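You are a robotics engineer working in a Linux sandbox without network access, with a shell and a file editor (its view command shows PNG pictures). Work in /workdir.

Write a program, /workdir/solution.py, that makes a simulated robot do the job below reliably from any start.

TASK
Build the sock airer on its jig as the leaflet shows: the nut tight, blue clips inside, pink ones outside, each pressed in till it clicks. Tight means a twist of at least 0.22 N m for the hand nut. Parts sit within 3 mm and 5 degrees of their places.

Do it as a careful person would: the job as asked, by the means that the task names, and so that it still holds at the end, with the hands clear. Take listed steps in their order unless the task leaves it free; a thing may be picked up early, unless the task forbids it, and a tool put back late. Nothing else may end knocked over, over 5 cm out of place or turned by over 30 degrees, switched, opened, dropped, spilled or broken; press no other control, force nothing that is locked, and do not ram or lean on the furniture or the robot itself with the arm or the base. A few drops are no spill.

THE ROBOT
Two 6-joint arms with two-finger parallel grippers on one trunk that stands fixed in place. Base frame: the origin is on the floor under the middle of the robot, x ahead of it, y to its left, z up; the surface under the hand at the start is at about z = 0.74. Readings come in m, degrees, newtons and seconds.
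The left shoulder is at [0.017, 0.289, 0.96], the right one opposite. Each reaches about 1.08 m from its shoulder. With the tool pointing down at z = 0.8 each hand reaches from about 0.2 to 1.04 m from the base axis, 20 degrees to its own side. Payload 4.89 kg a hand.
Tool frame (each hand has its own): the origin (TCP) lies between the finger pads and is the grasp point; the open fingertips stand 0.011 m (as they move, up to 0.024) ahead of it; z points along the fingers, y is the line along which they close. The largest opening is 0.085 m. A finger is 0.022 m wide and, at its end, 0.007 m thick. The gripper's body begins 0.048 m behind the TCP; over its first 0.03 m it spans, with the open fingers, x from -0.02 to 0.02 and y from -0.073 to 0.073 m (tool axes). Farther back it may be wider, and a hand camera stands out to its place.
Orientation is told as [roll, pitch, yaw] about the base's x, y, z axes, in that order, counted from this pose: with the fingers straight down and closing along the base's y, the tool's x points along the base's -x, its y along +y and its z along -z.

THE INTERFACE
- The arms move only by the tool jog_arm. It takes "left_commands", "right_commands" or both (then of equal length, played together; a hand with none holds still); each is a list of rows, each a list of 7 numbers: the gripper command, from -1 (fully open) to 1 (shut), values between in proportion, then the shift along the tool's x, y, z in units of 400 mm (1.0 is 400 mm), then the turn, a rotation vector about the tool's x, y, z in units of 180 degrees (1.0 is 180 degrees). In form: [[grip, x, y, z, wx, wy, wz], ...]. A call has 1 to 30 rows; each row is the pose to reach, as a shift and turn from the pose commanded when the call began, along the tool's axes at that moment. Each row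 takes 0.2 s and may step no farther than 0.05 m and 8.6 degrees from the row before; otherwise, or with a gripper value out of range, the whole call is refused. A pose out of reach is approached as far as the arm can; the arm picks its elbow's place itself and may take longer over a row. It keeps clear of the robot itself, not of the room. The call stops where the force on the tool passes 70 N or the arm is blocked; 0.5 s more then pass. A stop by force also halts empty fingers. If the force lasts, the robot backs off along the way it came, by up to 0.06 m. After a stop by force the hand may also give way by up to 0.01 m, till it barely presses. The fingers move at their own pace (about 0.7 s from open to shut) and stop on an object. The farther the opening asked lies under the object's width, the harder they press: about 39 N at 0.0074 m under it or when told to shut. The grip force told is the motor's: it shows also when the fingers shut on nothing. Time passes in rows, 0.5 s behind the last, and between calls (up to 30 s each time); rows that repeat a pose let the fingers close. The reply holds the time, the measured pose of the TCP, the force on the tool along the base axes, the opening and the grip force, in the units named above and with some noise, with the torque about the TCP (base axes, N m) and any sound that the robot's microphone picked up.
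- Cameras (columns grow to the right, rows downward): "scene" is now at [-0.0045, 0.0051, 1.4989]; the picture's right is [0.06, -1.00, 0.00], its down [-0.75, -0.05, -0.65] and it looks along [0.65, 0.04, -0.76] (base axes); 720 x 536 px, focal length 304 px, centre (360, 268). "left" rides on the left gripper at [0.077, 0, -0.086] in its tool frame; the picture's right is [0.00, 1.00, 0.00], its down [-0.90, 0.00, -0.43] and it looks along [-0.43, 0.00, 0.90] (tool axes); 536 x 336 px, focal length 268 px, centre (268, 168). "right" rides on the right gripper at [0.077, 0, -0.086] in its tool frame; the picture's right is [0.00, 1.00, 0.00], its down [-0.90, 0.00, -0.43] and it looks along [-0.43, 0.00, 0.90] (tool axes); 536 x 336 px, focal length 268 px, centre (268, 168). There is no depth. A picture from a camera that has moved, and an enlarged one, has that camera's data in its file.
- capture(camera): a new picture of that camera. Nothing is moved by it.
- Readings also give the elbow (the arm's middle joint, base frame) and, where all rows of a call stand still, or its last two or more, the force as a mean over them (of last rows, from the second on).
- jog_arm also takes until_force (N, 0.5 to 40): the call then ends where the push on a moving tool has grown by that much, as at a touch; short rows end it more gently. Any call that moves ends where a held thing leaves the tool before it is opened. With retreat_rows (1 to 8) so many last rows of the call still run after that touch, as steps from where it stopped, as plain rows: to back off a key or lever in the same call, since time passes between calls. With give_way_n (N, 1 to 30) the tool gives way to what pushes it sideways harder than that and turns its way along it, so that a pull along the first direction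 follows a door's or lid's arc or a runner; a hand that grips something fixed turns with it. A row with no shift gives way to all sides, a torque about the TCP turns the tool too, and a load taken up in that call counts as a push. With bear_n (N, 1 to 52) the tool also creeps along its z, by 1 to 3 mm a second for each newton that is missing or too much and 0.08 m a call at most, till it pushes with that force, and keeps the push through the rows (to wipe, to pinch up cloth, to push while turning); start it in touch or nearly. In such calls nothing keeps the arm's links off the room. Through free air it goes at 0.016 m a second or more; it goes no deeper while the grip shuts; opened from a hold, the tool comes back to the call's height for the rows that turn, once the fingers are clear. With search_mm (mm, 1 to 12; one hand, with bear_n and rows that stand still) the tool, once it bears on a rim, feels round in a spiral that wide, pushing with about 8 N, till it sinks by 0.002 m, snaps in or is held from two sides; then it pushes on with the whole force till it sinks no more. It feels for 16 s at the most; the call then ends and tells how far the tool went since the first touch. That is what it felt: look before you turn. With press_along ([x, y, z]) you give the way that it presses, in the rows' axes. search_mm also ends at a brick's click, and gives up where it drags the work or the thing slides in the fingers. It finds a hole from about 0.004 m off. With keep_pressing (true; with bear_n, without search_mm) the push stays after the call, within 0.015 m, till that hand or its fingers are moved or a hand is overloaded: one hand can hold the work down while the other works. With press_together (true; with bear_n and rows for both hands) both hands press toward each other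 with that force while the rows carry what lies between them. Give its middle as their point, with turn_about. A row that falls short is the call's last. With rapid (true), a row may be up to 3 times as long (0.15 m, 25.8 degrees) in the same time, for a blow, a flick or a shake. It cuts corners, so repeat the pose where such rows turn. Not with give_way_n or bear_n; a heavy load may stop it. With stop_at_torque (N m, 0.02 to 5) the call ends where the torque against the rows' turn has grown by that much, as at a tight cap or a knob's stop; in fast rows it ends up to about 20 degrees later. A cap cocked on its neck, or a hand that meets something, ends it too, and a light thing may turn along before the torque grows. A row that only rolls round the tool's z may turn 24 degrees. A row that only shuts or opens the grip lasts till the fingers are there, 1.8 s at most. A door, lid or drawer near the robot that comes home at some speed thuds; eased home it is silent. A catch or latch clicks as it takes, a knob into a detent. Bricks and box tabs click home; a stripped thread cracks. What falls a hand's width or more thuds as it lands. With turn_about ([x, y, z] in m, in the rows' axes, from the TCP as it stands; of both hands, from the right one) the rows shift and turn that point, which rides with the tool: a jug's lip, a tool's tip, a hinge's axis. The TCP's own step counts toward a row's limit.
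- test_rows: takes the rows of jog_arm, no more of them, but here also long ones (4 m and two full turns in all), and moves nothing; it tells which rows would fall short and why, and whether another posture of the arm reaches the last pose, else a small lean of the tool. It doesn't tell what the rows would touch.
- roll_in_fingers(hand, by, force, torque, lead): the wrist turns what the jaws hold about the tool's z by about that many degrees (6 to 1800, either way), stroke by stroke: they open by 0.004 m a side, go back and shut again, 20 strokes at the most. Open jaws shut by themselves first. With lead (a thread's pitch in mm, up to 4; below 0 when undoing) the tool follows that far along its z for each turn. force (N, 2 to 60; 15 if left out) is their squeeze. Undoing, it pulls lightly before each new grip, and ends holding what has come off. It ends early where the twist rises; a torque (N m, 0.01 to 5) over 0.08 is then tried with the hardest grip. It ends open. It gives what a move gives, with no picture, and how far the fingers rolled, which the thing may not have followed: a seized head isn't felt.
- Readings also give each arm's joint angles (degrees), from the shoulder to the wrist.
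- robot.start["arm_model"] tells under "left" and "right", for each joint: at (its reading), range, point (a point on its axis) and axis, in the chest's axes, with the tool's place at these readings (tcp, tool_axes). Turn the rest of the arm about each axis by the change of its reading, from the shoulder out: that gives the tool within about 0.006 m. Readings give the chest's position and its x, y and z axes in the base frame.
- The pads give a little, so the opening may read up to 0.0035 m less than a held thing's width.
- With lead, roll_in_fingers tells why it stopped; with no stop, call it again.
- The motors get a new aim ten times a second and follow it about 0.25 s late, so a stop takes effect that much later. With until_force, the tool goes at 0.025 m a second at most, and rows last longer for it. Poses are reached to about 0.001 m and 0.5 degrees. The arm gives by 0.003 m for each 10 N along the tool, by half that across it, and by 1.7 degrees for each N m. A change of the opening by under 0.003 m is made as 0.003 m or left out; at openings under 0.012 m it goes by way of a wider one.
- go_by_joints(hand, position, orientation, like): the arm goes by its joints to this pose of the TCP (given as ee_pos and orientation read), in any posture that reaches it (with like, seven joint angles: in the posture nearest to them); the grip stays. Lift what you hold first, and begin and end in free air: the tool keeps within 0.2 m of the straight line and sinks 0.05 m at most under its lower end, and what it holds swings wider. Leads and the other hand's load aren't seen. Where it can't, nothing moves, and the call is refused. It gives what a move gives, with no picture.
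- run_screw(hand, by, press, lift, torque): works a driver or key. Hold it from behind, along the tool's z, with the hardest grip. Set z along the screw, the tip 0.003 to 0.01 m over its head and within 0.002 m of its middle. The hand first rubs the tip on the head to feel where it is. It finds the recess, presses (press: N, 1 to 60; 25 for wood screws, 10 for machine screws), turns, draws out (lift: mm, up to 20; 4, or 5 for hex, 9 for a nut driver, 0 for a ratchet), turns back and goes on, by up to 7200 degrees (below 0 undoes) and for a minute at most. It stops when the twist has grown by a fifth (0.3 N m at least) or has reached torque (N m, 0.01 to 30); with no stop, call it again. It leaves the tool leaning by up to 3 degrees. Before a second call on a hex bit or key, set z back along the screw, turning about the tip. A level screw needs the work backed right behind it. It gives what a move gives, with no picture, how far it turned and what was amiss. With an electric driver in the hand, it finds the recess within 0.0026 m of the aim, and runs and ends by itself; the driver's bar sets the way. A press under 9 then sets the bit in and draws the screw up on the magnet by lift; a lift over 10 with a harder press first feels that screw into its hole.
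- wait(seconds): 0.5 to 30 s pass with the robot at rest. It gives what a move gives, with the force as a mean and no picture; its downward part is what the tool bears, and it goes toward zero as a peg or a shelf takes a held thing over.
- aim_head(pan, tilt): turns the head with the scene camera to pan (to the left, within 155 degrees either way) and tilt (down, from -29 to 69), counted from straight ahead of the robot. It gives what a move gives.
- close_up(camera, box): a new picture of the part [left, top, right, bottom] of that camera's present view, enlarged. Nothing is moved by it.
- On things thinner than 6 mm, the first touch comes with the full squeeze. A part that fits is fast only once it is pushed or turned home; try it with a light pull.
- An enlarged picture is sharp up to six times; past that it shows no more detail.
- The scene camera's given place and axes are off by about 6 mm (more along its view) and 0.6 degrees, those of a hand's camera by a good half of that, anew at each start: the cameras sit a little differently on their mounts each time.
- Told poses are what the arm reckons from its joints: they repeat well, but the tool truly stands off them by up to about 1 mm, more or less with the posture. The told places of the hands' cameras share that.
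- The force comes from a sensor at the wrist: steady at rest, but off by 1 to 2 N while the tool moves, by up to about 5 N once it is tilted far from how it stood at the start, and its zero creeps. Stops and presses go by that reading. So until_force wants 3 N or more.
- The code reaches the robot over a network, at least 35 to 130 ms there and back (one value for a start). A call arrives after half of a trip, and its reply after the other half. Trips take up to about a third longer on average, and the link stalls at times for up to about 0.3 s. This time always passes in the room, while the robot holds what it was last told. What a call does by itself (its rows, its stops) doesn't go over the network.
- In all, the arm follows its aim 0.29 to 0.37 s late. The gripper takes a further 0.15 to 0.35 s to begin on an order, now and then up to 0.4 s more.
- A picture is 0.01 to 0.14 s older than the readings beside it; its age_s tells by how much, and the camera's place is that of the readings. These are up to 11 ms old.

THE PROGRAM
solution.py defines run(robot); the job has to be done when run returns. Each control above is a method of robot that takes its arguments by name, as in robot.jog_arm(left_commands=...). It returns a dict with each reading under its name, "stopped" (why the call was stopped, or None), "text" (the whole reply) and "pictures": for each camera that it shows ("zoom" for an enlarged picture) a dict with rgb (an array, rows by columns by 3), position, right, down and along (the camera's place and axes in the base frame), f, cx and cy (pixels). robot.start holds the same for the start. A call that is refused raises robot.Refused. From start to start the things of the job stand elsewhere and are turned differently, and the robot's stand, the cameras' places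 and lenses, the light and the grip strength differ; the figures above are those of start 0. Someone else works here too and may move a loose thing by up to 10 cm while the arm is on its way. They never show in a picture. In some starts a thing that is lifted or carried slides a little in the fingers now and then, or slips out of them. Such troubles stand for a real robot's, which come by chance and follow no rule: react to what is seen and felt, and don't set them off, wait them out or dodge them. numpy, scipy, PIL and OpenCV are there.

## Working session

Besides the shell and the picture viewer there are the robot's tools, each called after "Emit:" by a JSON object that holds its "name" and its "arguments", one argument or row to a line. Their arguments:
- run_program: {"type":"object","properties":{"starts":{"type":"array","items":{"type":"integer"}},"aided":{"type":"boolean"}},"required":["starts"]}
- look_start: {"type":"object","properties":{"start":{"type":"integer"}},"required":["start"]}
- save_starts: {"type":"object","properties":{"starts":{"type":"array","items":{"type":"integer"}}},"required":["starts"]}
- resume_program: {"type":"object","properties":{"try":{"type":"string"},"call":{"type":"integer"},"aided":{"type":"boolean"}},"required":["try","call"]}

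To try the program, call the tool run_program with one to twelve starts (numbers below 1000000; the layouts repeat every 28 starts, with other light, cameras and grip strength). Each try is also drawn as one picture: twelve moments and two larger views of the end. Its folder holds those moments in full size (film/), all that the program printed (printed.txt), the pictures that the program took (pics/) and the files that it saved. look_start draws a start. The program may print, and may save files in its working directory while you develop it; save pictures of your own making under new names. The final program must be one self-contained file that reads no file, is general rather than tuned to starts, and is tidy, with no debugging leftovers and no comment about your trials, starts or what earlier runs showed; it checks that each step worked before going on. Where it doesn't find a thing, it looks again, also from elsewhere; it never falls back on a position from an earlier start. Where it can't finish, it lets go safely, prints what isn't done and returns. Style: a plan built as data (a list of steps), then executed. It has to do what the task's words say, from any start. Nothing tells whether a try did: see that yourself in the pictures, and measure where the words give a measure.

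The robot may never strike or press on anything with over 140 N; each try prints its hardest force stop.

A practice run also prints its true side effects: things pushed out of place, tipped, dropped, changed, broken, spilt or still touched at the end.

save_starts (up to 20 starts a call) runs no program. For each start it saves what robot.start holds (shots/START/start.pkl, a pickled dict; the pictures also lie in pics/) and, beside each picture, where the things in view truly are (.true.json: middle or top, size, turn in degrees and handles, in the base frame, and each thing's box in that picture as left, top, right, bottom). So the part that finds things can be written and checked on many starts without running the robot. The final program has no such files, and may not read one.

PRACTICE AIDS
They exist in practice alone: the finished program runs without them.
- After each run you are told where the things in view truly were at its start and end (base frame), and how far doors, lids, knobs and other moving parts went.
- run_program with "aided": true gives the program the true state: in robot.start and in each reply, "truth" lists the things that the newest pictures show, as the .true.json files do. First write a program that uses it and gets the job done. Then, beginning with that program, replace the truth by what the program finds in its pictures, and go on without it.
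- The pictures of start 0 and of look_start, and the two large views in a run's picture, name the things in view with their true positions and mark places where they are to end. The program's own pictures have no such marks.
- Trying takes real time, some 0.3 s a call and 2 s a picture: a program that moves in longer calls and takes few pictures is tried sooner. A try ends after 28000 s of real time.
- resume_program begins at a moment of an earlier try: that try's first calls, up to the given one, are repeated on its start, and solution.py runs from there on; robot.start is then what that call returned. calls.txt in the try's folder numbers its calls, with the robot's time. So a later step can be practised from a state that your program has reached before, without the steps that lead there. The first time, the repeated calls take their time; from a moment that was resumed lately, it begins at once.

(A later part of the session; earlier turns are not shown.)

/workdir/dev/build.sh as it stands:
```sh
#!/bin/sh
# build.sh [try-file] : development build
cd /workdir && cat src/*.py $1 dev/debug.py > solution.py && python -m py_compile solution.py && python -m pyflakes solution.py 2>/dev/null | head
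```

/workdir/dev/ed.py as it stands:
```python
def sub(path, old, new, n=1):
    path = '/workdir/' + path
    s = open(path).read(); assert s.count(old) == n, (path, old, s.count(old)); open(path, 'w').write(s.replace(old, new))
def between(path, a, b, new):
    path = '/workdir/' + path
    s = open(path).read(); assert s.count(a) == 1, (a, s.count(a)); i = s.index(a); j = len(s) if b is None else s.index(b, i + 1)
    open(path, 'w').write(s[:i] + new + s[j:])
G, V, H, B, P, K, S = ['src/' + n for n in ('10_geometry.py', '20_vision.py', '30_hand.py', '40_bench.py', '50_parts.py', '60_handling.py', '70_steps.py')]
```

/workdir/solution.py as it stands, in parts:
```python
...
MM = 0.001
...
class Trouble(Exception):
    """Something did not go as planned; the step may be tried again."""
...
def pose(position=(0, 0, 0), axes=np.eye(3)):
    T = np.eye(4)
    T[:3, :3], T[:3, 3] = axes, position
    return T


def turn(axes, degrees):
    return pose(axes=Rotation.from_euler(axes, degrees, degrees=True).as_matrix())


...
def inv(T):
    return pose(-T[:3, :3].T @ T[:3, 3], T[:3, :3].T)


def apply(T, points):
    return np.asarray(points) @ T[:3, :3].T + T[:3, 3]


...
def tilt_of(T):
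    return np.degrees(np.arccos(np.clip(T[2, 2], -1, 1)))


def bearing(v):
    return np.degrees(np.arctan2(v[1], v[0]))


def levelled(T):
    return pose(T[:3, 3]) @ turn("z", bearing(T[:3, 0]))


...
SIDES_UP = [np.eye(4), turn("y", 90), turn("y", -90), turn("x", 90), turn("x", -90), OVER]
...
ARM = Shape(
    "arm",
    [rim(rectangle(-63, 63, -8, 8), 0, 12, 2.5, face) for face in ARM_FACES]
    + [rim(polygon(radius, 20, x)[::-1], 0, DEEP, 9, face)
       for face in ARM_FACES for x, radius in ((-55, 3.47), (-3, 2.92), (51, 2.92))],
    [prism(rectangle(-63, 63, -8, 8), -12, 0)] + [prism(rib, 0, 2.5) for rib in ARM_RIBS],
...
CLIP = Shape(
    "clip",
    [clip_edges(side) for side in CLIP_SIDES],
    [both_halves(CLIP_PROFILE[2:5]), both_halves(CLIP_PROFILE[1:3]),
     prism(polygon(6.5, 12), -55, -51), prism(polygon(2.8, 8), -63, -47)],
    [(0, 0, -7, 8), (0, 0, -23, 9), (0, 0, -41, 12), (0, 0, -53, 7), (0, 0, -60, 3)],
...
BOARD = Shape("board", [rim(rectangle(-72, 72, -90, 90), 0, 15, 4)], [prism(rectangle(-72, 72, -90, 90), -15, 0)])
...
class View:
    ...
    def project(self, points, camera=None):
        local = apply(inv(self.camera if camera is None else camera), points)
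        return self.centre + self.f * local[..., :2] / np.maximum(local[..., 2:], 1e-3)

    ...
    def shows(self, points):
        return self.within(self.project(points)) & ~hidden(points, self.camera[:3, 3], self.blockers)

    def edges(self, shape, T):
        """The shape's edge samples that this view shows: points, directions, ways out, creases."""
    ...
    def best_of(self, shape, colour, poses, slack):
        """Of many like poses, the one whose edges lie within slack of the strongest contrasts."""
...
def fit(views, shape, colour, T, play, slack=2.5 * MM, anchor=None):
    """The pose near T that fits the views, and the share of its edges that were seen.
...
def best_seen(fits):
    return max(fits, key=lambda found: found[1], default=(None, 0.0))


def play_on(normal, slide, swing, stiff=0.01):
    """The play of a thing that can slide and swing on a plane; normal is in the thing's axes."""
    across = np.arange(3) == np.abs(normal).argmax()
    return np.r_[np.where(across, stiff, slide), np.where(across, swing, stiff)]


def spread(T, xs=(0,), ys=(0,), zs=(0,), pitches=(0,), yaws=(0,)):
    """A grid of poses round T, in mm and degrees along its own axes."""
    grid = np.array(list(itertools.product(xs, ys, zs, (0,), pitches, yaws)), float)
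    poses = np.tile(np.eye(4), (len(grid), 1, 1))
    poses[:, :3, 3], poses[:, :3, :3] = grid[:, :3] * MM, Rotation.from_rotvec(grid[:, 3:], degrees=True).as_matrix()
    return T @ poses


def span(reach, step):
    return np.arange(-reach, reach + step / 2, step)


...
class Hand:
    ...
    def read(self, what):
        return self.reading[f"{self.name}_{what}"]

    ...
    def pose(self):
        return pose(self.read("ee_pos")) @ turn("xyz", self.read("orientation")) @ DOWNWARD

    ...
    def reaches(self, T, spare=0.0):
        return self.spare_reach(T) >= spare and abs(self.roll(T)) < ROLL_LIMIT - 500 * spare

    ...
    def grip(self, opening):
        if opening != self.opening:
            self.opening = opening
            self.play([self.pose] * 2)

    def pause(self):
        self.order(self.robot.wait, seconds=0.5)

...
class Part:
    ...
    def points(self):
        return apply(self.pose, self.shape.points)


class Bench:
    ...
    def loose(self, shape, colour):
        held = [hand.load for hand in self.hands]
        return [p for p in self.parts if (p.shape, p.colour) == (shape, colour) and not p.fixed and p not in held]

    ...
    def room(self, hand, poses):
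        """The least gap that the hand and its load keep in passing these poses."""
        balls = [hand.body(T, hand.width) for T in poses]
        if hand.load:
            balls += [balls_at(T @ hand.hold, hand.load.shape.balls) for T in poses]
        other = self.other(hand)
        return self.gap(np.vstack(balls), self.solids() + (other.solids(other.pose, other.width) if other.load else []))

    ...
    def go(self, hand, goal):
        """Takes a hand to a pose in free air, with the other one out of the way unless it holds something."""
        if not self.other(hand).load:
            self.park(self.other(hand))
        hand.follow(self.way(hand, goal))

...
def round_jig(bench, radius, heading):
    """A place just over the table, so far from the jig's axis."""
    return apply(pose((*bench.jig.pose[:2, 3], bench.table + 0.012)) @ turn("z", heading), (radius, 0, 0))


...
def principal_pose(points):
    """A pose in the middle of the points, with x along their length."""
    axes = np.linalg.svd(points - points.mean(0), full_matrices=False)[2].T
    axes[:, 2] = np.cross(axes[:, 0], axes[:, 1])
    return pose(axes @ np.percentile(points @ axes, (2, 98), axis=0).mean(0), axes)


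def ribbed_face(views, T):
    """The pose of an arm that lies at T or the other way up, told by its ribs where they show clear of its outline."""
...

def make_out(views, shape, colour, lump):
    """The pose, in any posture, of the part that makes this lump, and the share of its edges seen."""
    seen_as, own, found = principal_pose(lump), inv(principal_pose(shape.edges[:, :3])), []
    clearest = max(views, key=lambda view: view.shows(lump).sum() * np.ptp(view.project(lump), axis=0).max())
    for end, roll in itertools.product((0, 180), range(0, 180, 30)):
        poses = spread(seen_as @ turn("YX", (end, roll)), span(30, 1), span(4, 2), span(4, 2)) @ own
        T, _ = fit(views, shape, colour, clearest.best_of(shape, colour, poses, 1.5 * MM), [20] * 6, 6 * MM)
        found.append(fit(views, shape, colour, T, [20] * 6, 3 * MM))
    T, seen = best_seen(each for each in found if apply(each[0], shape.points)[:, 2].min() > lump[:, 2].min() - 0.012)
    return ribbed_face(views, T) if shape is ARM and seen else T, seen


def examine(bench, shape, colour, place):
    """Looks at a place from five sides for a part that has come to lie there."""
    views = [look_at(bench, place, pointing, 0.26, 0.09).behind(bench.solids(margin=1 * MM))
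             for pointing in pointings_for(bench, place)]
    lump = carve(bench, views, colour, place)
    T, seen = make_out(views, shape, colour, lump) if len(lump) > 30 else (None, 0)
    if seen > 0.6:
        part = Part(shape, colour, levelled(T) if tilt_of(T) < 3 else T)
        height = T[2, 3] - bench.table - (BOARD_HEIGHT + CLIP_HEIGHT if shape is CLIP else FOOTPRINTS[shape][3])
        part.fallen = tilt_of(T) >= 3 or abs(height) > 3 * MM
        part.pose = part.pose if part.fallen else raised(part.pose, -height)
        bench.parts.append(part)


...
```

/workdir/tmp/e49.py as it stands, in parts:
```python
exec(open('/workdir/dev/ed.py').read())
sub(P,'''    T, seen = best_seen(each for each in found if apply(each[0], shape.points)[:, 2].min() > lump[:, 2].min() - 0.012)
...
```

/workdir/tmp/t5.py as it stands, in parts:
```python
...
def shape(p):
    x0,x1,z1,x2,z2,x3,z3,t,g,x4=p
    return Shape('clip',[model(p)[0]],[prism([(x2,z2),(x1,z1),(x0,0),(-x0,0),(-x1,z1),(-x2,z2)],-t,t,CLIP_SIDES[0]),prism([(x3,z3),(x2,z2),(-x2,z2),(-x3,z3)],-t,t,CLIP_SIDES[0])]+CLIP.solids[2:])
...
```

```bash
cd /workdir && cat > tmp/e50.py <<'EOF'
exec(open('/workdir/dev/ed.py').read())
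between(P,'def make_out(views','def examine(','''def squared_up(views, shape, colour, T):
    """Fits that start from the part lying flat, on each of the sides that are turned down at T."""
    colour = None if shape is CLIP else colour
    for side in pose(shape.points.mean(0)) @ SIDES_UP:
        if tilt_of(T @ side) < 70:
            flat = levelled(T @ side) @ inv(side)
            flat, _ = fit(views, shape, colour, flat, (20, 20, 20, *play_on(flat[2, :3], 20, 10)[3:]), 4 * MM)
            yield fit(views, shape, colour, flat, [20] * 6, 3 * MM)


def make_out(views, shape, colour, lump):
    """The pose, in any posture, of the part that makes this lump, and the share of its edges seen."""
    seen_as, own, found = principal_pose(lump), inv(principal_pose(shape.edges[:, :3])), []
    clearest = max(views, key=lambda view: view.shows(lump).sum() * np.ptp(view.project(lump), axis=0).max())
    for end, roll in itertools.product((0, 180), range(0, 180, 30)):
        poses = spread(seen_as @ turn("YX", (end, roll)), span(30, 1), span(4, 2), span(4, 2)) @ own
        T, _ = fit(views, shape, colour, clearest.best_of(shape, colour, poses, 1.5 * MM), [20] * 6, 6 * MM)
        found.append(fit(views, shape, colour, T, [20] * 6, 3 * MM))
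    T, seen = best_seen(each for each in found if apply(each[0], shape.points)[:, 2].min() > lump[:, 2].min() - 0.012)
    if 0 < seen < 0.9:
        T, seen = best_seen([(T, seen), *squared_up(views, shape, colour, T)])
    return ribbed_face(views, T) if shape is ARM and seen else T, seen


''')
EOF
python tmp/e50.py; cat > dev/drop_rim.py <<'EOF'


# ---- practice only: let go of some clips beside the jig's rim
_fetch = fetch
_DROP = dict(n=0)
def fetch(bench, shape, colour, goal):
    hand, way = _fetch(bench, shape, colour, goal)
    if 'rng' not in _DROP:
        _DROP['rng'] = rng = np.random.default_rng(int(abs(np.sum(hand.robot.start['pictures']['scene']['position'])) * 1e5) + 1)
        _DROP['at'] = {int(rng.integers(0, 6)), int(rng.integers(7, 10)), int(rng.integers(11, 14))}
    if shape is CLIP:
        _DROP['n'] += 1
        if _DROP['n'] - 1 in _DROP['at']:
            toward = bearing((bench.loose(BOARD, 'wood')[0].pose - bench.jig.pose)[:3, 3])
            for _ in range(30):
                c = round_jig(bench, _DROP['rng'].uniform(.16, .175), toward + _DROP['rng'].normal(0, 60))
                T = pose((*c[:2], goal[2, 3] + 0.02), (goal @ way)[:3, :3]) @ inv(hand.hold)
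                if hand.reaches(T, .006) and bench.room(hand, [T]) > .006:
                    bench.go(hand, T); hand.grip(0.03); hand.pause(); hand.grip(0)
                    raise Trouble('practice drop')
    return hand, way
EOF
dev/build.sh dev/drop_rim.py; awk 'length>120' src/*.py; python -c "
import ast;ast.parse(open('solution.py').read())"; rm -rf tmp/src_048; cp -r src tmp/src_048; ls runs | sed 's/.*start//' | sort -n | uniq | tr '\n' ' '
```

```text
0 1 2 3 4 5 6 7 8 9 11 12 15 16 18 19 22 23 27 30 33 35 37 39 43 44 47 50 55 56 57 59 60 62 64 66 68 69 70 73 74 76 77 79 80 81 82 85 88 89 97 99 104 105 108 112 114 117 119 121 123 125 128 132 134 137 139 
```

Emit:
{"name": "run_program", "arguments": {
  "starts": [86,87,90,91,93,95,96,101],
  "aided": true
}}

```text
start 86: the program ran to its end; ended at 1547 s after 674 calls; force stops 0; side effects: none; picture: runs/048_start86/film.png
truly, at the start (base frame, m): airer arm middle [0.782, 0.242, 0.747], turned -33.0 degrees; airer arm middle [0.818, 0.489, 0.747], turned 16.0 degrees; airer arm middle [0.644, 0.389, 0.747], turned -83.0 degrees; airer arm middle [0.785, 0.346, 0.747], turned -25.0 degrees; airer arm middle [0.762, 0.438, 0.747], turned 2.0 degrees; airer arm middle [0.578, 0.133, 0.747], turned -119.0 degrees; sock clip middle [0.956, -0.239, 0.778], turned 17.0 degrees; sock clip middle [0.906, -0.254, 0.778], turned 17.0 degrees; sock clip middle [0.843, -0.225, 0.778], turned 17.0 degrees; sock clip middle [0.943, -0.195, 0.778], turned 17.0 degrees; sock clip middle [0.817, -0.137, 0.778], turned 17.0 degrees; sock clip middle [0.83, -0.181, 0.778], turned 17.0 degrees; sock clip middle [0.866, -0.122, 0.778], turned 17.0 degrees; sock clip middle [0.893, -0.21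, 0.778], turned 17.0 degrees; sock clip middle [0.93, -0.151, 0.778], turned 17.0 degrees; sock clip middle [0.88, -0.166, 0.778], turned 17.0 degrees
truly, at the end (base frame, m): airer arm middle [0.845, 0.09, 0.825], turned 31.0 degrees; airer arm middle [0.845, 0.009, 0.825], turned -30.0 degrees; airer arm middle [0.704, 0.009, 0.825], turned -149.0 degrees; airer arm middle [0.705, 0.091, 0.825], turned 150.0 degrees; airer arm middle [0.774, -0.031, 0.825], turned -90.0 degrees; airer arm middle [0.776, 0.131, 0.825], turned 90.0 degrees; sock clip middle [0.843, 0.01, 0.854], turned -30.0 degrees; sock clip middle [0.774, -0.028, 0.854], turned 90.0 degrees; sock clip middle [0.842, 0.089, 0.854], turned 31.0 degrees; sock clip middle [0.707, 0.011, 0.854], turned 31.0 degrees; sock clip middle [0.776, 0.128, 0.854], turned 90.0 degrees; sock clip middle [0.708, 0.089, 0.854], turned -30.0 degrees; sock clip middle [0.889, 0.117, 0.854], turned 32.0 degrees; sock clip middle [0.774, -0.082, 0.854], turned 90.0 degrees; sock clip middle [0.661, -0.017, 0.854], turned 31.0 degrees; sock clip middle [0.661, 0.116, 0.854], turned -30.0 degrees
fit blue clip 5: practice drop
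fit pink clip 3: practice drop
fit pink clip 5: practice drop
The airer is built.

start 87: the program ran to its end; ended at 1410 s after 634 calls; force stops 0; side effects: none; picture: runs/048_start87/film.png
truly, at the start (base frame, m): airer arm middle [0.696, 0.263, 0.747], turned 21.0 degrees; airer arm middle [0.597, 0.408, 0.747], turned -10.0 degrees; airer arm middle [0.475, 0.151, 0.747], turned -14.0 degrees; airer arm middle [0.638, 0.553, 0.747], turned -165.0 degrees; airer arm middle [0.754, 0.425, 0.747], turned 52.0 degrees; airer arm middle [0.57, 0.478, 0.747], turned -172.0 degrees; sock clip middle [0.828, -0.273, 0.778], turned -34.0 degrees; sock clip middle [0.785, -0.244, 0.778], turned -34.0 degrees; sock clip middle [0.768, -0.176, 0.778], turned -34.0 degrees; sock clip middle [0.854, -0.235, 0.778], turned -34.0 degrees; sock clip middle [0.82, -0.1, 0.778], turned -34.0 degrees; sock clip middle [0.794, -0.138, 0.778], turned -34.0 degrees; sock clip middle [0.863, -0.13, 0.778], turned -34.0 degrees; sock clip middle [0.811, -0.206, 0.778], turned -34.0 degrees; sock clip middle [0.88, -0.197, 0.778], turned -34.0 degrees; sock clip middle [0.837, -0.168, 0.778], turned -34.0 degrees
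truly, at the end (base frame, m): airer arm middle [0.745, 0.009, 0.825], turned -29.0 degrees; airer arm middle [0.676, 0.131, 0.825], turned 90.0 degrees; airer arm middle [0.746, 0.09, 0.825], turned 29.0 degrees; airer arm middle [0.674, -0.031, 0.825], turned -90.0 degrees; airer arm middle [0.604, 0.01, 0.825], turned -150.0 degrees; airer arm middle [0.605, 0.091, 0.825], turned 150.0 degrees; sock clip middle [0.674, -0.028, 0.854], turned -90.0 degrees; sock clip middle [0.608, 0.089, 0.854], turned -29.0 degrees; sock clip middle [0.676, 0.128, 0.854], turned -90.0 degrees; sock clip middle [0.607, 0.012, 0.854], turned 30.0 degrees; sock clip middle [0.742, 0.011, 0.854], turned -29.0 degrees; sock clip middle [0.743, 0.088, 0.854], turned 29.0 degrees; sock clip middle [0.789, -0.016, 0.854], turned -30.0 degrees; sock clip middle [0.561, 0.116, 0.854], turned -30.0 degrees; sock clip middle [0.56, -0.015, 0.854], turned 30.0 degrees; sock clip middle [0.79, 0.115, 0.854], turned 30.0 degrees
fit blue clip 5: practice drop
fit pink clip 3: practice drop
fit pink clip 5: practice drop
The airer is built.

start 90: the program ran to its end; ended at 935 s after 314 calls; force stops 0; side effects: none; picture: runs/048_start90/film.png
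truly, at the start (base frame, m): airer arm middle [0.555, 0.156, 0.747], turned -141.0 degrees; airer arm middle [0.739, 0.062, 0.747], turned 100.0 degrees; airer arm middle [0.664, 0.122, 0.747], turned 94.0 degrees; airer arm middle [0.596, 0.237, 0.747], turned 3.0 degrees; airer arm middle [0.616, 0.347, 0.747], turned -96.0 degrees; airer arm middle [0.548, 0.424, 0.747], turned 70.0 degrees; sock clip middle [0.731, -0.453, 0.778], turned -10.0 degrees; sock clip middle [0.679, -0.444, 0.778], turned -10.0 degrees; sock clip middle [0.636, -0.39, 0.778], turned -10.0 degrees; sock clip middle [0.739, -0.408, 0.778], turned -10.0 degrees; sock clip middle [0.652, -0.299, 0.778], turned -10.0 degrees; sock clip middle [0.644, -0.344, 0.778], turned -10.0 degrees; sock clip middle [0.704, -0.308, 0.778], turned -10.0 degrees; sock clip middle [0.687, -0.399, 0.778], turned -10.0 degrees; sock clip middle [0.747, -0.362, 0.778], turned -10.0 degrees; sock clip middle [0.695, -0.353, 0.778], turned -10.0 degrees
truly, at the end (base frame, m): airer arm middle [0.625, -0.019, 0.825], turned 91.0 degrees; airer arm middle [0.695, -0.141, 0.825], turned -30.0 degrees; airer arm middle [0.696, -0.061, 0.825], turned 30.0 degrees; airer arm middle [0.555, -0.06, 0.825], turned 151.0 degrees; airer arm middle [0.555, -0.141, 0.825], turned -149.0 degrees; airer arm middle [0.626, -0.181, 0.825], turned -89.0 degrees; sock clip middle [0.731, -0.453, 0.778], turned -10.0 degrees; sock clip middle [0.679, -0.444, 0.778], turned -10.0 degrees; sock clip middle [0.636, -0.39, 0.778], turned -10.0 degrees; sock clip middle [0.739, -0.408, 0.778], turned -10.0 degrees; sock clip middle [0.652, -0.299, 0.778], turned -10.0 degrees; sock clip middle [0.644, -0.344, 0.778], turned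 -10.0 degrees; sock clip middle [0.704, -0.308, 0.778], turned -10.0 degrees; sock clip middle [0.687, -0.399, 0.778], turned -10.0 degrees; sock clip middle [0.747, -0.362, 0.778], turned -10.0 degrees; sock clip middle [0.695, -0.353, 0.778], turned -10.0 degrees
tighten the nut: the nut is stuck, 3 mm over the arms
tighten the nut: the nut is stuck, 2 mm over the arms
tighten the nut: the nut is stuck, 3 mm over the arms
tighten the nut: the nut is stuck, 3 mm over the arms
tighten the nut: the nut is stuck, 3 mm over the arms
tighten the nut: the nut is stuck, 3 mm over the arms
tighten the nut: the nut is stuck, 2 mm over the arms
tighten the nut: the nut is stuck, 2 mm over the arms
Not done: tighten the nut, measure the arms, fit blue clip 1, fit blue clip 2, fit blue clip 3, fit blue clip 4, fit blue clip 5, fit blue clip 6, fit pink clip 1, fit pink clip 2, fit pink clip 3, fit pink clip 4, fit pink clip 5, fit pink clip 6, straighten the arms, check the clips

start 91: the program ran to its end; ended at 1581 s after 635 calls; force stops 0; side effects: none; picture: runs/048_start91/film.png
truly, at the start (base frame, m): airer arm middle [0.688, 0.349, 0.747], turned -12.0 degrees; airer arm middle [0.877, 0.137, 0.747], turned 40.0 degrees; airer arm middle [0.764, 0.231, 0.747], turned 8.0 degrees; airer arm middle [0.91, 0.28, 0.747], turned 28.0 degrees; airer arm middle [0.675, 0.086, 0.747], turned 57.0 degrees; airer arm middle [0.789, 0.419, 0.747], turned 78.0 degrees; sock clip middle [0.807, -0.415, 0.778], turned -13.0 degrees; sock clip middle [0.756, -0.404, 0.778], turned -13.0 degrees; sock clip middle [0.716, -0.347, 0.778], turned -13.0 degrees; sock clip middle [0.817, -0.37, 0.778], turned -13.0 degrees; sock clip middle [0.736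, -0.258, 0.778], turned -13.0 degrees; sock clip middle [0.726, -0.303, 0.778], turned -13.0 degrees; sock clip middle [0.787, -0.269, 0.778], turned -13.0 degrees; sock clip middle [0.766, -0.359, 0.778], turned -13.0 degrees; sock clip middle [0.827, -0.326, 0.778], turned -13.0 degrees; sock clip middle [0.777, -0.314, 0.778], turned -13.0 degrees
truly, at the end (base frame, m): airer arm middle [0.826, -0.131, 0.825], turned -89.0 degrees; airer arm middle [0.824, 0.031, 0.825], turned 90.0 degrees; airer arm middle [0.895, -0.089, 0.825], turned -28.0 degrees; airer arm middle [0.755, -0.091, 0.825], turned -149.0 degrees; airer arm middle [0.754, -0.011, 0.825], turned 152.0 degrees; airer arm middle [0.894, -0.009, 0.825], turned 31.0 degrees; sock clip middle [0.758, -0.09, 0.854], turned 31.0 degrees; sock clip middle [0.756, -0.013, 0.854], turned -28.0 degrees; sock clip middle [0.824, 0.028, 0.854], turned 91.0 degrees; sock clip middle [0.892, -0.01, 0.854], turned 31.0 degrees; sock clip middle [0.826, -0.128, 0.854], turned -88.0 degrees; sock clip middle [0.893, -0.088, 0.854], turned -28.0 degrees; sock clip middle [0.94, -0.113, 0.854], turned -28.0 degrees; sock clip middle [0.767, -0.359, 0.778], turned -13.0 degrees; sock clip middle [0.795, -0.193, 0.746], turned -144.0 degrees; sock clip middle [0.938, 0.018, 0.854], turned -149.0 degrees
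fit blue clip 1: practice drop
fit blue clip 3: stopped in row 9 (right hand): the held thing left the tool; the commanded pose is now the measured one
fit blue clip 6: stopped in row 8 (right hand): the held thing left the tool; the commanded pose is now the measured one
fit blue clip 6: the fingers did not get the blue clip
fit pink clip 1: practice drop
fit pink clip 4: practice drop
fit pink clip 4: the right hand has no free way
fit pink clip 4: the right hand has no free way
fit pink clip 4: the right hand has no free way
fit pink clip 4: the right hand has no free way
fit pink clip 4: the right hand has no free way
fit pink clip 4: the right hand has no free way
fit pink clip 4: the right hand has no free way
Not done: fit pink clip 4, fit pink clip 5, fit pink clip 6, straighten the arms, check the clips

start 93: the program ran to its end; ended at 2338 s after 963 calls; force stops 0; side effects: none; picture: runs/048_start93/film.png
truly, at the start (base frame, m): airer arm middle [0.575, 0.164, 0.747], turned 171.0 degrees; airer arm middle [0.787, 0.206, 0.747], turned 147.0 degrees; airer arm middle [0.815, 0.277, 0.747], turned 2.0 degrees; airer arm middle [0.959, -0.037, 0.747], turned -32.0 degrees; airer arm middle [0.723, 0.373, 0.747], turned 153.0 degrees; airer arm middle [0.841, 0.394, 0.747], turned -114.0 degrees; sock clip middle [0.795, -0.349, 0.778], turned -15.0 degrees; sock clip middle [0.744, -0.336, 0.778], turned -15.0 degrees; sock clip middle [0.706, -0.278, 0.778], turned -15.0 degrees; sock clip middle [0.806, -0.305, 0.778], turned -15.0 degrees; sock clip middle [0.729, -0.189, 0.778], turned -15.0 degrees; sock clip middle [0.717, -0.234, 0.778], turned -15.0 degrees; sock clip middle [0.779, -0.203, 0.778], turned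 -15.0 degrees; sock clip middle [0.756, -0.292, 0.778], turned -15.0 degrees; sock clip middle [0.818, -0.26, 0.778], turned -15.0 degrees; sock clip middle [0.767, -0.247, 0.778], turned -15.0 degrees
truly, at the end (base frame, m): airer arm middle [0.844, -0.042, 0.825], turned -30.0 degrees; airer arm middle [0.845, 0.04, 0.825], turned 30.0 degrees; airer arm middle [0.775, 0.081, 0.825], turned 90.0 degrees; airer arm middle [0.774, -0.081, 0.825], turned -90.0 degrees; airer arm middle [0.705, 0.041, 0.825], turned 150.0 degrees; airer arm middle [0.704, -0.04, 0.825], turned -150.0 degrees; sock clip middle [0.707, -0.038, 0.854], turned 30.0 degrees; sock clip middle [0.708, 0.04, 0.854], turned -30.0 degrees; sock clip middle [0.774, -0.078, 0.854], turned -90.0 degrees; sock clip middle [0.775, 0.078, 0.854], turned 89.0 degrees; sock clip middle [0.842, -0.04, 0.854], turned -30.0 degrees; sock clip middle [0.842, 0.039, 0.854], turned 29.0 degrees; sock clip middle [0.889, 0.065, 0.854], turned 30.0 degrees; sock clip middle [0.66, -0.065, 0.854], turned 30.0 degrees; sock clip middle [0.661, 0.067, 0.854], turned -30.0 degrees; sock clip middle [0.776, 0.132, 0.854], turned 90.0 degrees
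fit arm 1: stopped in row 5 (right hand): the held thing left the tool; the commanded pose is now the measured one
fit blue clip 3: practice drop
fit pink clip 1: practice drop
fit pink clip 3: stopped in row 8 (right hand): the held thing left the tool; the commanded pose is now the measured one
fit pink clip 4: practice drop
fit pink clip 6: the left hand has no free way
free the hands: the left hand has met something
The airer is built.

start 95: the program ran to its end; ended at 2516 s after 973 calls; force stops 0; side effects: none; picture: runs/048_start95/film.png
truly, at the start (base frame, m): airer arm middle [0.777, 0.109, 0.747], turned -14.0 degrees; airer arm middle [0.584, 0.169, 0.747], turned -159.0 degrees; airer arm middle [0.522, 0.03, 0.747], turned -176.0 degrees; airer arm middle [0.729, 0.189, 0.747], turned -151.0 degrees; airer arm middle [0.69, 0.356, 0.747], turned 85.0 degrees; airer arm middle [0.562, 0.339, 0.747], turned 84.0 degrees; sock clip middle [0.719, -0.455, 0.778], turned -34.0 degrees; sock clip middle [0.676, -0.426, 0.778], turned -34.0 degrees; sock clip middle [0.659, -0.358, 0.778], turned -34.0 degrees; sock clip middle [0.745, -0.417, 0.778], turned -34.0 degrees; sock clip middle [0.711, -0.283, 0.778], turned -34.0 degrees; sock clip middle [0.685, -0.321, 0.778], turned -34.0 degrees; sock clip middle [0.754, -0.312, 0.778], turned -34.0 degrees; sock clip middle [0.702, -0.388, 0.778], turned -34.0 degrees; sock clip middle [0.771, -0.379, 0.778], turned -34.0 degrees; sock clip middle [0.728, -0.35, 0.778], turned -34.0 degrees
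truly, at the end (base frame, m): airer arm middle [0.725, -0.131, 0.825], turned -90.0 degrees; airer arm middle [0.796, -0.011, 0.825], turned 30.0 degrees; airer arm middle [0.726, 0.031, 0.825], turned 90.0 degrees; airer arm middle [0.795, -0.091, 0.825], turned -30.0 degrees; airer arm middle [0.655, -0.091, 0.825], turned -150.0 degrees; airer arm middle [0.656, -0.009, 0.825], turned 150.0 degrees; sock clip middle [0.657, -0.089, 0.854], turned 30.0 degrees; sock clip middle [0.725, -0.128, 0.854], turned -90.0 degrees; sock clip middle [0.726, 0.028, 0.854], turned -90.0 degrees; sock clip middle [0.658, -0.011, 0.854], turned -30.0 degrees; sock clip middle [0.793, -0.09, 0.854], turned -30.0 degrees; sock clip middle [0.793, -0.012, 0.854], turned 30.0 degrees; sock clip middle [0.839, -0.117, 0.854], turned -30.0 degrees; sock clip middle [0.725, -0.182, 0.854], turned -90.0 degrees; sock clip middle [0.611, -0.116, 0.854], turned 31.0 degrees; sock clip middle [0.727, 0.082, 0.854], turned -90.0 degrees
fit arm 1: stopped in row 6 (left hand): the held thing left the tool; the commanded pose is now the measured one
fit blue clip 4: practice drop
fit pink clip 2: practice drop
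fit pink clip 5: practice drop
fit pink clip 6: no hand can take the pink clip to its place
The airer is built.

start 96: the program ran to its end; ended at 473 s after 199 calls; force stops 0; side effects: none; picture: runs/048_start96/film.png
truly, at the start (base frame, m): airer arm middle [0.612, 0.179, 0.747], turned 143.0 degrees; airer arm middle [0.78, 0.449, 0.747], turned -33.0 degrees; airer arm middle [0.625, 0.273, 0.747], turned 22.0 degrees; airer arm middle [0.653, 0.36, 0.747], turned 168.0 degrees; airer arm middle [0.884, 0.334, 0.747], turned 62.0 degrees; airer arm middle [0.772, 0.186, 0.747], turned -81.0 degrees; sock clip middle [0.776, -0.335, 0.778], turned 3.0 degrees; sock clip middle [0.724, -0.338, 0.778], turned 3.0 degrees; sock clip middle [0.669, -0.294, 0.778], turned 3.0 degrees; sock clip middle [0.773, -0.289, 0.778], turned 3.0 degrees; sock clip middle [0.664, -0.203, 0.778], turned 3.0 degrees; sock clip middle [0.667, -0.248, 0.778], turned 3.0 degrees; sock clip middle [0.716, -0.2, 0.778], turned 3.0 degrees; sock clip middle [0.721, -0.292, 0.778], turned 3.0 degrees; sock clip middle [0.771, -0.243, 0.778], turned 3.0 degrees; sock clip middle [0.719, -0.246, 0.778], turned 3.0 degrees
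truly, at the end (base frame, m): airer arm middle [0.775, 0.081, 0.825], turned 90.0 degrees; airer arm middle [0.844, -0.042, 0.825], turned -33.0 degrees; airer arm middle [0.705, 0.041, 0.825], turned 150.0 degrees; airer arm middle [0.705, -0.041, 0.825], turned -150.0 degrees; airer arm middle [0.774, -0.081, 0.825], turned -91.0 degrees; airer arm middle [0.845, 0.041, 0.825], turned 30.0 degrees; sock clip middle [0.776, -0.335, 0.778], turned 3.0 degrees; sock clip middle [0.724, -0.338, 0.778], turned 3.0 degrees; sock clip middle [0.669, -0.294, 0.778], turned 3.0 degrees; sock clip middle [0.773, -0.289, 0.778], turned 3.0 degrees; sock clip middle [0.664, -0.203, 0.778], turned 3.0 degrees; sock clip middle [0.667, -0.248, 0.778], turned 3.0 degrees; sock clip middle [0.716, -0.2, 0.778], turned 3.0 degrees; sock clip middle [0.721, -0.292, 0.778], turned 3.0 degrees; sock clip middle [0.771, -0.243, 0.778], turned 3.0 degrees; sock clip middle [0.719, -0.246, 0.778], turned 3.0 degrees
start the nut: no hand can take the yellow nut to its place
start the nut: no hand can take the yellow nut to its place
start the nut: no hand can take the yellow nut to its place
start the nut: no hand can take the yellow nut to its place
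start the nut: no hand can take the yellow nut to its place
start the nut: no hand can take the yellow nut to its place
start the nut: no hand can take the yellow nut to its place
start the nut: no hand can take the yellow nut to its place
Not done: start the nut, tighten the nut, measure the arms, fit blue clip 1, fit blue clip 2, fit blue clip 3, fit blue clip 4, fit blue clip 5, fit blue clip 6, fit pink clip 1, fit pink clip 2, fit pink clip 3, fit pink clip 4, fit pink clip 5, fit pink clip 6, straighten the arms, check the clips

start 101: the program ran to its end; ended at 1911 s after 814 calls; force stops 0; side effects: none; picture: runs/048_start101/film.png
truly, at the start (base frame, m): airer arm middle [0.458, 0.011, 0.747], turned -165.0 degrees; airer arm middle [0.777, 0.107, 0.747], turned 112.0 degrees; airer arm middle [0.625, 0.103, 0.747], turned 160.0 degrees; airer arm middle [0.634, 0.408, 0.747], turned 22.0 degrees; airer arm middle [0.581, 0.199, 0.747], turned -17.0 degrees; airer arm middle [0.65, 0.302, 0.747], turned -20.0 degrees; sock clip middle [0.666, -0.465, 0.778], turned -33.0 degrees; sock clip middle [0.622, -0.437, 0.778], turned -33.0 degrees; sock clip middle [0.604, -0.37, 0.778], turned -33.0 degrees; sock clip middle [0.691, -0.427, 0.778], turned -33.0 degrees; sock clip middle [0.655, -0.293, 0.778], turned -33.0 degrees; sock clip middle [0.629, -0.331, 0.778], turned -33.0 degrees; sock clip middle [0.698, -0.322, 0.778], turned -33.0 degrees; sock clip middle [0.648, -0.398, 0.778], turned -33.0 degrees; sock clip middle [0.716, -0.389, 0.778], turned -33.0 degrees; sock clip middle [0.673, -0.36, 0.778], turned -33.0 degrees
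truly, at the end (base frame, m): airer arm middle [0.676, -0.019, 0.825], turned 90.0 degrees; airer arm middle [0.745, -0.141, 0.825], turned -30.0 degrees; airer arm middle [0.746, -0.06, 0.825], turned 30.0 degrees; airer arm middle [0.675, -0.181, 0.825], turned -90.0 degrees; airer arm middle [0.606, -0.058, 0.825], turned 149.0 degrees; airer arm middle [0.604, -0.14, 0.825], turned -150.0 degrees; sock clip middle [0.607, -0.139, 0.854], turned 30.0 degrees; sock clip middle [0.608, -0.06, 0.854], turned -31.0 degrees; sock clip middle [0.743, -0.061, 0.854], turned 30.0 degrees; sock clip middle [0.676, -0.022, 0.854], turned -90.0 degrees; sock clip middle [0.742, -0.14, 0.854], turned -29.0 degrees; sock clip middle [0.675, -0.178, 0.854], turned 91.0 degrees; sock clip middle [0.789, -0.167, 0.854], turned 151.0 degrees; sock clip middle [0.56, -0.166, 0.854], turned 30.0 degrees; sock clip middle [0.675, -0.232, 0.854], turned -90.0 degrees; sock clip middle [0.676, 0.032, 0.854], turned -90.0 degrees
fit arm 6: stopped in row 6 (left hand): the held thing left the tool; the commanded pose is now the measured one
fit blue clip 2: practice drop
fit pink clip 1: stopped in row 9 (right hand): the held thing left the tool; the commanded pose is now the measured one
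fit pink clip 1: the pink clip did not pass from hand to hand
fit pink clip 4: practice drop
The airer is built.
```

```bash
cd /workdir; grep -n "start the nut" runs/048_start96/log.txt | head -2; awk '/CHECKPOINT.*start the nut/{n++} n==1' runs/048_start96/log.txt | cut -c1-220 | head -20; grep "nut" runs/048_start96/log.txt | head -8 | cut -c1-160; echo; awk '/CHECKPOINT.*start the nut/{n++} n>=1' runs/048_start90/log.txt | grep "fit\|CALL" | cut -c1-330 | head -24
```

```text
266:CHECKPOINT 157 start the nut
303:CHECKPOINT 183 start the nut
CHECKPOINT 157 start the nut
CHOOSE_GRASP -> None
CHOOSE_GRASP -> None
DRAG_FREE [994.8 2.7 763.5 | -0.00 -0.00 10.00]
    t381.6 r 2  [0.3581, -0.599, 1.0778] [0.1, -0.1, -0.2] F [0.2, -0.3, 0.1] w 0.0 27.1 
    t386.8 l 22  [0.3625, 0.6013, 1.0809] [0.2, 0.0, -0.3] F [0.6, -0.3, -0.2] w 0.0283 0.1 
    t395.9 r 36  [0.9891, 0.0023, 0.8251] [0.0, 36.3, -179.9] F [0.8, -1.3, 0.6] w 0.0 27.4 
    t402.6 r 30 {'until_force': 4} [0.9892, 0.0023, 0.7915] [0.0, 36.3, -179.9] F [0.9, -1.1, 0.8] w 0.0 26.9 
    t404.5 r 11 {'until_force': 4} [0.9892, 0.0023, 0.7889] [0.0, 36.2, -179.9] F [0.3, -1.8, 0.8] w 0.0 26.9 stopped in row 6 (right hand): touch
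    t407.7 r 12 {'until_force': 20} [0.997, -0.0414, 0.7885] [-0.2, 36.5, -179.9] F [-0.5, -0.3, 3.9] w 0.0 26.7 
    t409.5 r 5  [0.9969, -0.0424, 0.8203] [0.0, 36.3, -179.9] F [1.3, -1.2, -0.7] w 0.0 26.5 
DRAG_FREE -> True [1002.7 -41.6 763.5 | -0.00 -0.00 10.00]
    t411.3 r 5  [0.9275, -0.0725, 0.9591] [-7.3, 18.4, 179.2] F [1.1, 0.2, -0.4] w 0.0 27.2 
    t413.3 r 2  [0.9275, -0.0724, 0.9591] [-7.3, 18.4, 179.2] F [1.1, -0.2, 0.0] w 0.0851 0.0 
TAKE_STOCK -> pc6 bc6 yn0 ga0 wb1
  fit 84 nut yellow [1052.9 12.7 763.5 | 0.00 -0.00 29.97] seen 0.21 of 103 f 268
TAKE_STOCK -> pc6 bc6 yn0 ga0 wb1
EXAMINE yellow [1049.68    9.65  747.5 ]
    t422.0 r 32  [0.3607, -0.5997, 1.0799] [-0.2, 0.0, -0.1] F [0.6, -0.5, -0.5] w 0.0851 0.0 
    t427.4 l 23  [0.9757, 0.0251, 0.8999] [22.6, -20.2, -73.0] F [1.9, -1.0, 0.5] w 0.0283 0.3 
  fit 16 nut yellow [994.8 2.7 763.5 | -0.00 -0.00 10.00] seen 0.91 of 103 f 268
  fit 32 nut yellow [995.5 1.0 763.5 | -0.00 0.00 85.00] seen 0.97 of 67 f 268
CHECKPOINT 157 start the nut
  fit 84 nut yellow [1052.9 12.7 763.5 | 0.00 -0.00 29.97] seen 0.21 of 103 f 268
MAKE_OUT nut 6591 [1044.6 5.7 762.6 | -175.55 29.72 -41.04] -> [1045.4 5.4 740.2 | 179.79 0.02 52.46] seen 1.00
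  fit 85 nut yellow [1045.4 5.4 740.2 | 179.79 0.02 52.46] seen 1.00 of 56 f 493
  fit 86 nut yellow [1045.4 5.4 740.2 | 179.79 0.02 52.46] seen 1.00 of 55 f 468
  fit 87 nut yellow [1045.4 5.4 740.2 | 179.79 0.02 52.46] seen 1.00 of 36 f 488

  fit 104 nut yellow [811.9 -120.1 764.2 | 0.00 -0.00 79.94] seen 0.86 of 119 f 695
  fit 105 nut yellow [625.9 -101.2 890.1 | -0.90 -0.27 90.40] seen 0.83 of 101 f 425
  fit 106 nut yellow [625.9 -101.2 890.1 | -0.90 -0.27 90.40] seen 0.83 of 101 f 425
  fit 107 jig None [626.9 -100.7 818.2 | 0.00 0.00 -30.16] seen 0.63 of 54 f 425
    CALL roll_in_fingers {'hand': 'right', 'by': 360, 'lead': np.float64(1.25), 'torque': 0.3} fingers rolled: 360.0 | strokes: 3 [0.6265, -0.1006, 0.8684] [0.3, 0.8, -0.1] [-0.1, -0.4, 0.2] [0.07, -0.03, -0.01] 0.0509
  fit 108 nut yellow [625.4 -100.3 863.0 | 0.24 0.01 -30.16] seen 0.94 of 110 f 647
    CALL roll_in_fingers {'hand': 'right', 'by': 720, 'lead': np.float64(1.25), 'torque': 0.3} fingers rolled: 720.0 | strokes: 6 [0.6259, -0.1005, 0.8712] [0.7, 0.4, 17.9] [0.7, -0.7, -0.1] [0.12, 0.08, -0.01] 0.0506
  fit 109 nut yellow [625.0 -100.4 860.3 | 0.19 -0.09 -30.16] seen 0.96 of 112 f 657
    CALL roll_in_fingers {'hand': 'right', 'by': 720, 'lead': np.float64(1.25), 'torque': 0.3} fingers rolled: 720.0 | strokes: 6 [0.6261, -0.1009, 0.8681] [0.7, 0.5, 17.3] [-0.1, -1.4, -0.2] [0.22, -0.02, -0.02] 0.0499
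  fit 110 nut yellow [625.5 -100.8 857.9 | 0.20 -0.13 -30.16] seen 0.96 of 112 f 654
    CALL roll_in_fingers {'hand': 'right', 'by': 720, 'lead': np.float64(1.25), 'torque': 0.3} fingers rolled: 377.0 | strokes: 5 | stopped: the twist at the wrist rose to the torque asked for [0.6262, -0.1003, 0.8671] [0.1, 0.4, 49.8] [0.4, -1.0, -0.5] [0.17, 0.05, -0.02] 0.0493
  fit 111 nut yellow [625.5 -101.1 856.8 | 0.14 -0.05 -30.16] seen 0.94 of 112 f 661
    CALL roll_in_fingers {'hand': 'right', 'by': -360, 'lead': np.float64(-1.25), 'torque': 0.6} fingers rolled: -5.0 | strokes: 2 | stopped: the twist at the wrist rose to the torque asked for [0.6266, -0.1004, 0.8645] [0.0, 0.1, 28.0] [1.0, -1.2, -0.1] [0.18, 0.15, -0.01] 0.0496
  fit 112 nut yellow [625.7 -100.9 856.2 | 0.21 -0.18 -30.16] seen 0.94 of 109 f 655
    CALL roll_in_fingers {'hand': 'right', 'by': 720, 'lead': np.float64(1.25), 'torque': 0.3} fingers rolled: 0.0 | strokes: 2 | stopped: the twist at the wrist rose to the torque asked for [0.6271, -0.1004, 0.8647] [0.1, 0.1, 15.8] [0.4, -0.6, 0.9] [0.1, 0.06, 0.01] 0.0496
  fit 113 nut yellow [625.3 -100.9 856.5 | 0.20 -0.06 -30.16] seen 0.96 of 112 f 657
    CALL roll_in_fingers {'hand': 'right', 'by': -360, 'lead': np.float64(-1.25), 'torque': 0.6} fingers rolled: -1.0 | strokes: 2 | stopped: the twist at the wrist rose to the torque asked for [0.6269, -0.1004, 0.865] [0.1, 0.1, 24.9] [0.4, -0.6, 0.5] [0.12, 0.03, 0.01] 0.0496
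  fit 114 nut yellow [625.5 -101.0 856.5 | 0.16 -0.13 -30.16] seen 0.96 of 112 f 655
    CALL roll_in_fingers {'hand': 'right', 'by': 720, 'lead': np.float64(1.25), 'torque': 0.3} fingers rolled: 1.0 | strokes: 2 | stopped: the twist at the wrist rose to the torque asked for [0.6274, -0.1002, 0.8652] [0.1, 0.1, 15.7] [1.1, -0.4, 1.2] [0.08, 0.14, -0.01] 0.0496
  fit 115 nut yellow [625.1 -101.1 856.8 | 0.12 -0.08 -30.16] seen 0.96 of 112 f 656
    CALL roll_in_fingers {'hand': 'right', 'by': -360, 'lead': np.float64(-1.25), 'torque': 0.6} fingers rolled: -1.0 | strokes: 2 | stopped: the twist at the wrist rose to the torque asked for [0.627, -0.1, 0.8651] [0.1, 0.1, 26.3] [0.6, -0.8, -0.2] [0.14, 0.06, 0.0] 0.0496
  fit 116 nut yellow [625.1 -101.2 856.6 | 0.14 -0.10 -30.16] seen 0.93 of 112 f 653
    CALL roll_in_fingers {'hand': 'right', 'by': 720, 'lead': np.float64(1.25), 'torque': 0.3} fingers rolled: 1.0 | strokes: 2 | stopped: the twist at the wrist rose to the torque asked for [0.6274, -0.1002, 0.8646] [0.2, 0.1, 15.2] [-0.2, -1.0, -0.1] [0.16, -0.04, 0.01] 0.0496
  fit 117 nut yellow [625.2 -100.6 856.7 | 0.16 -0.06 -30.16] seen 0.95 of 111 f 654
```

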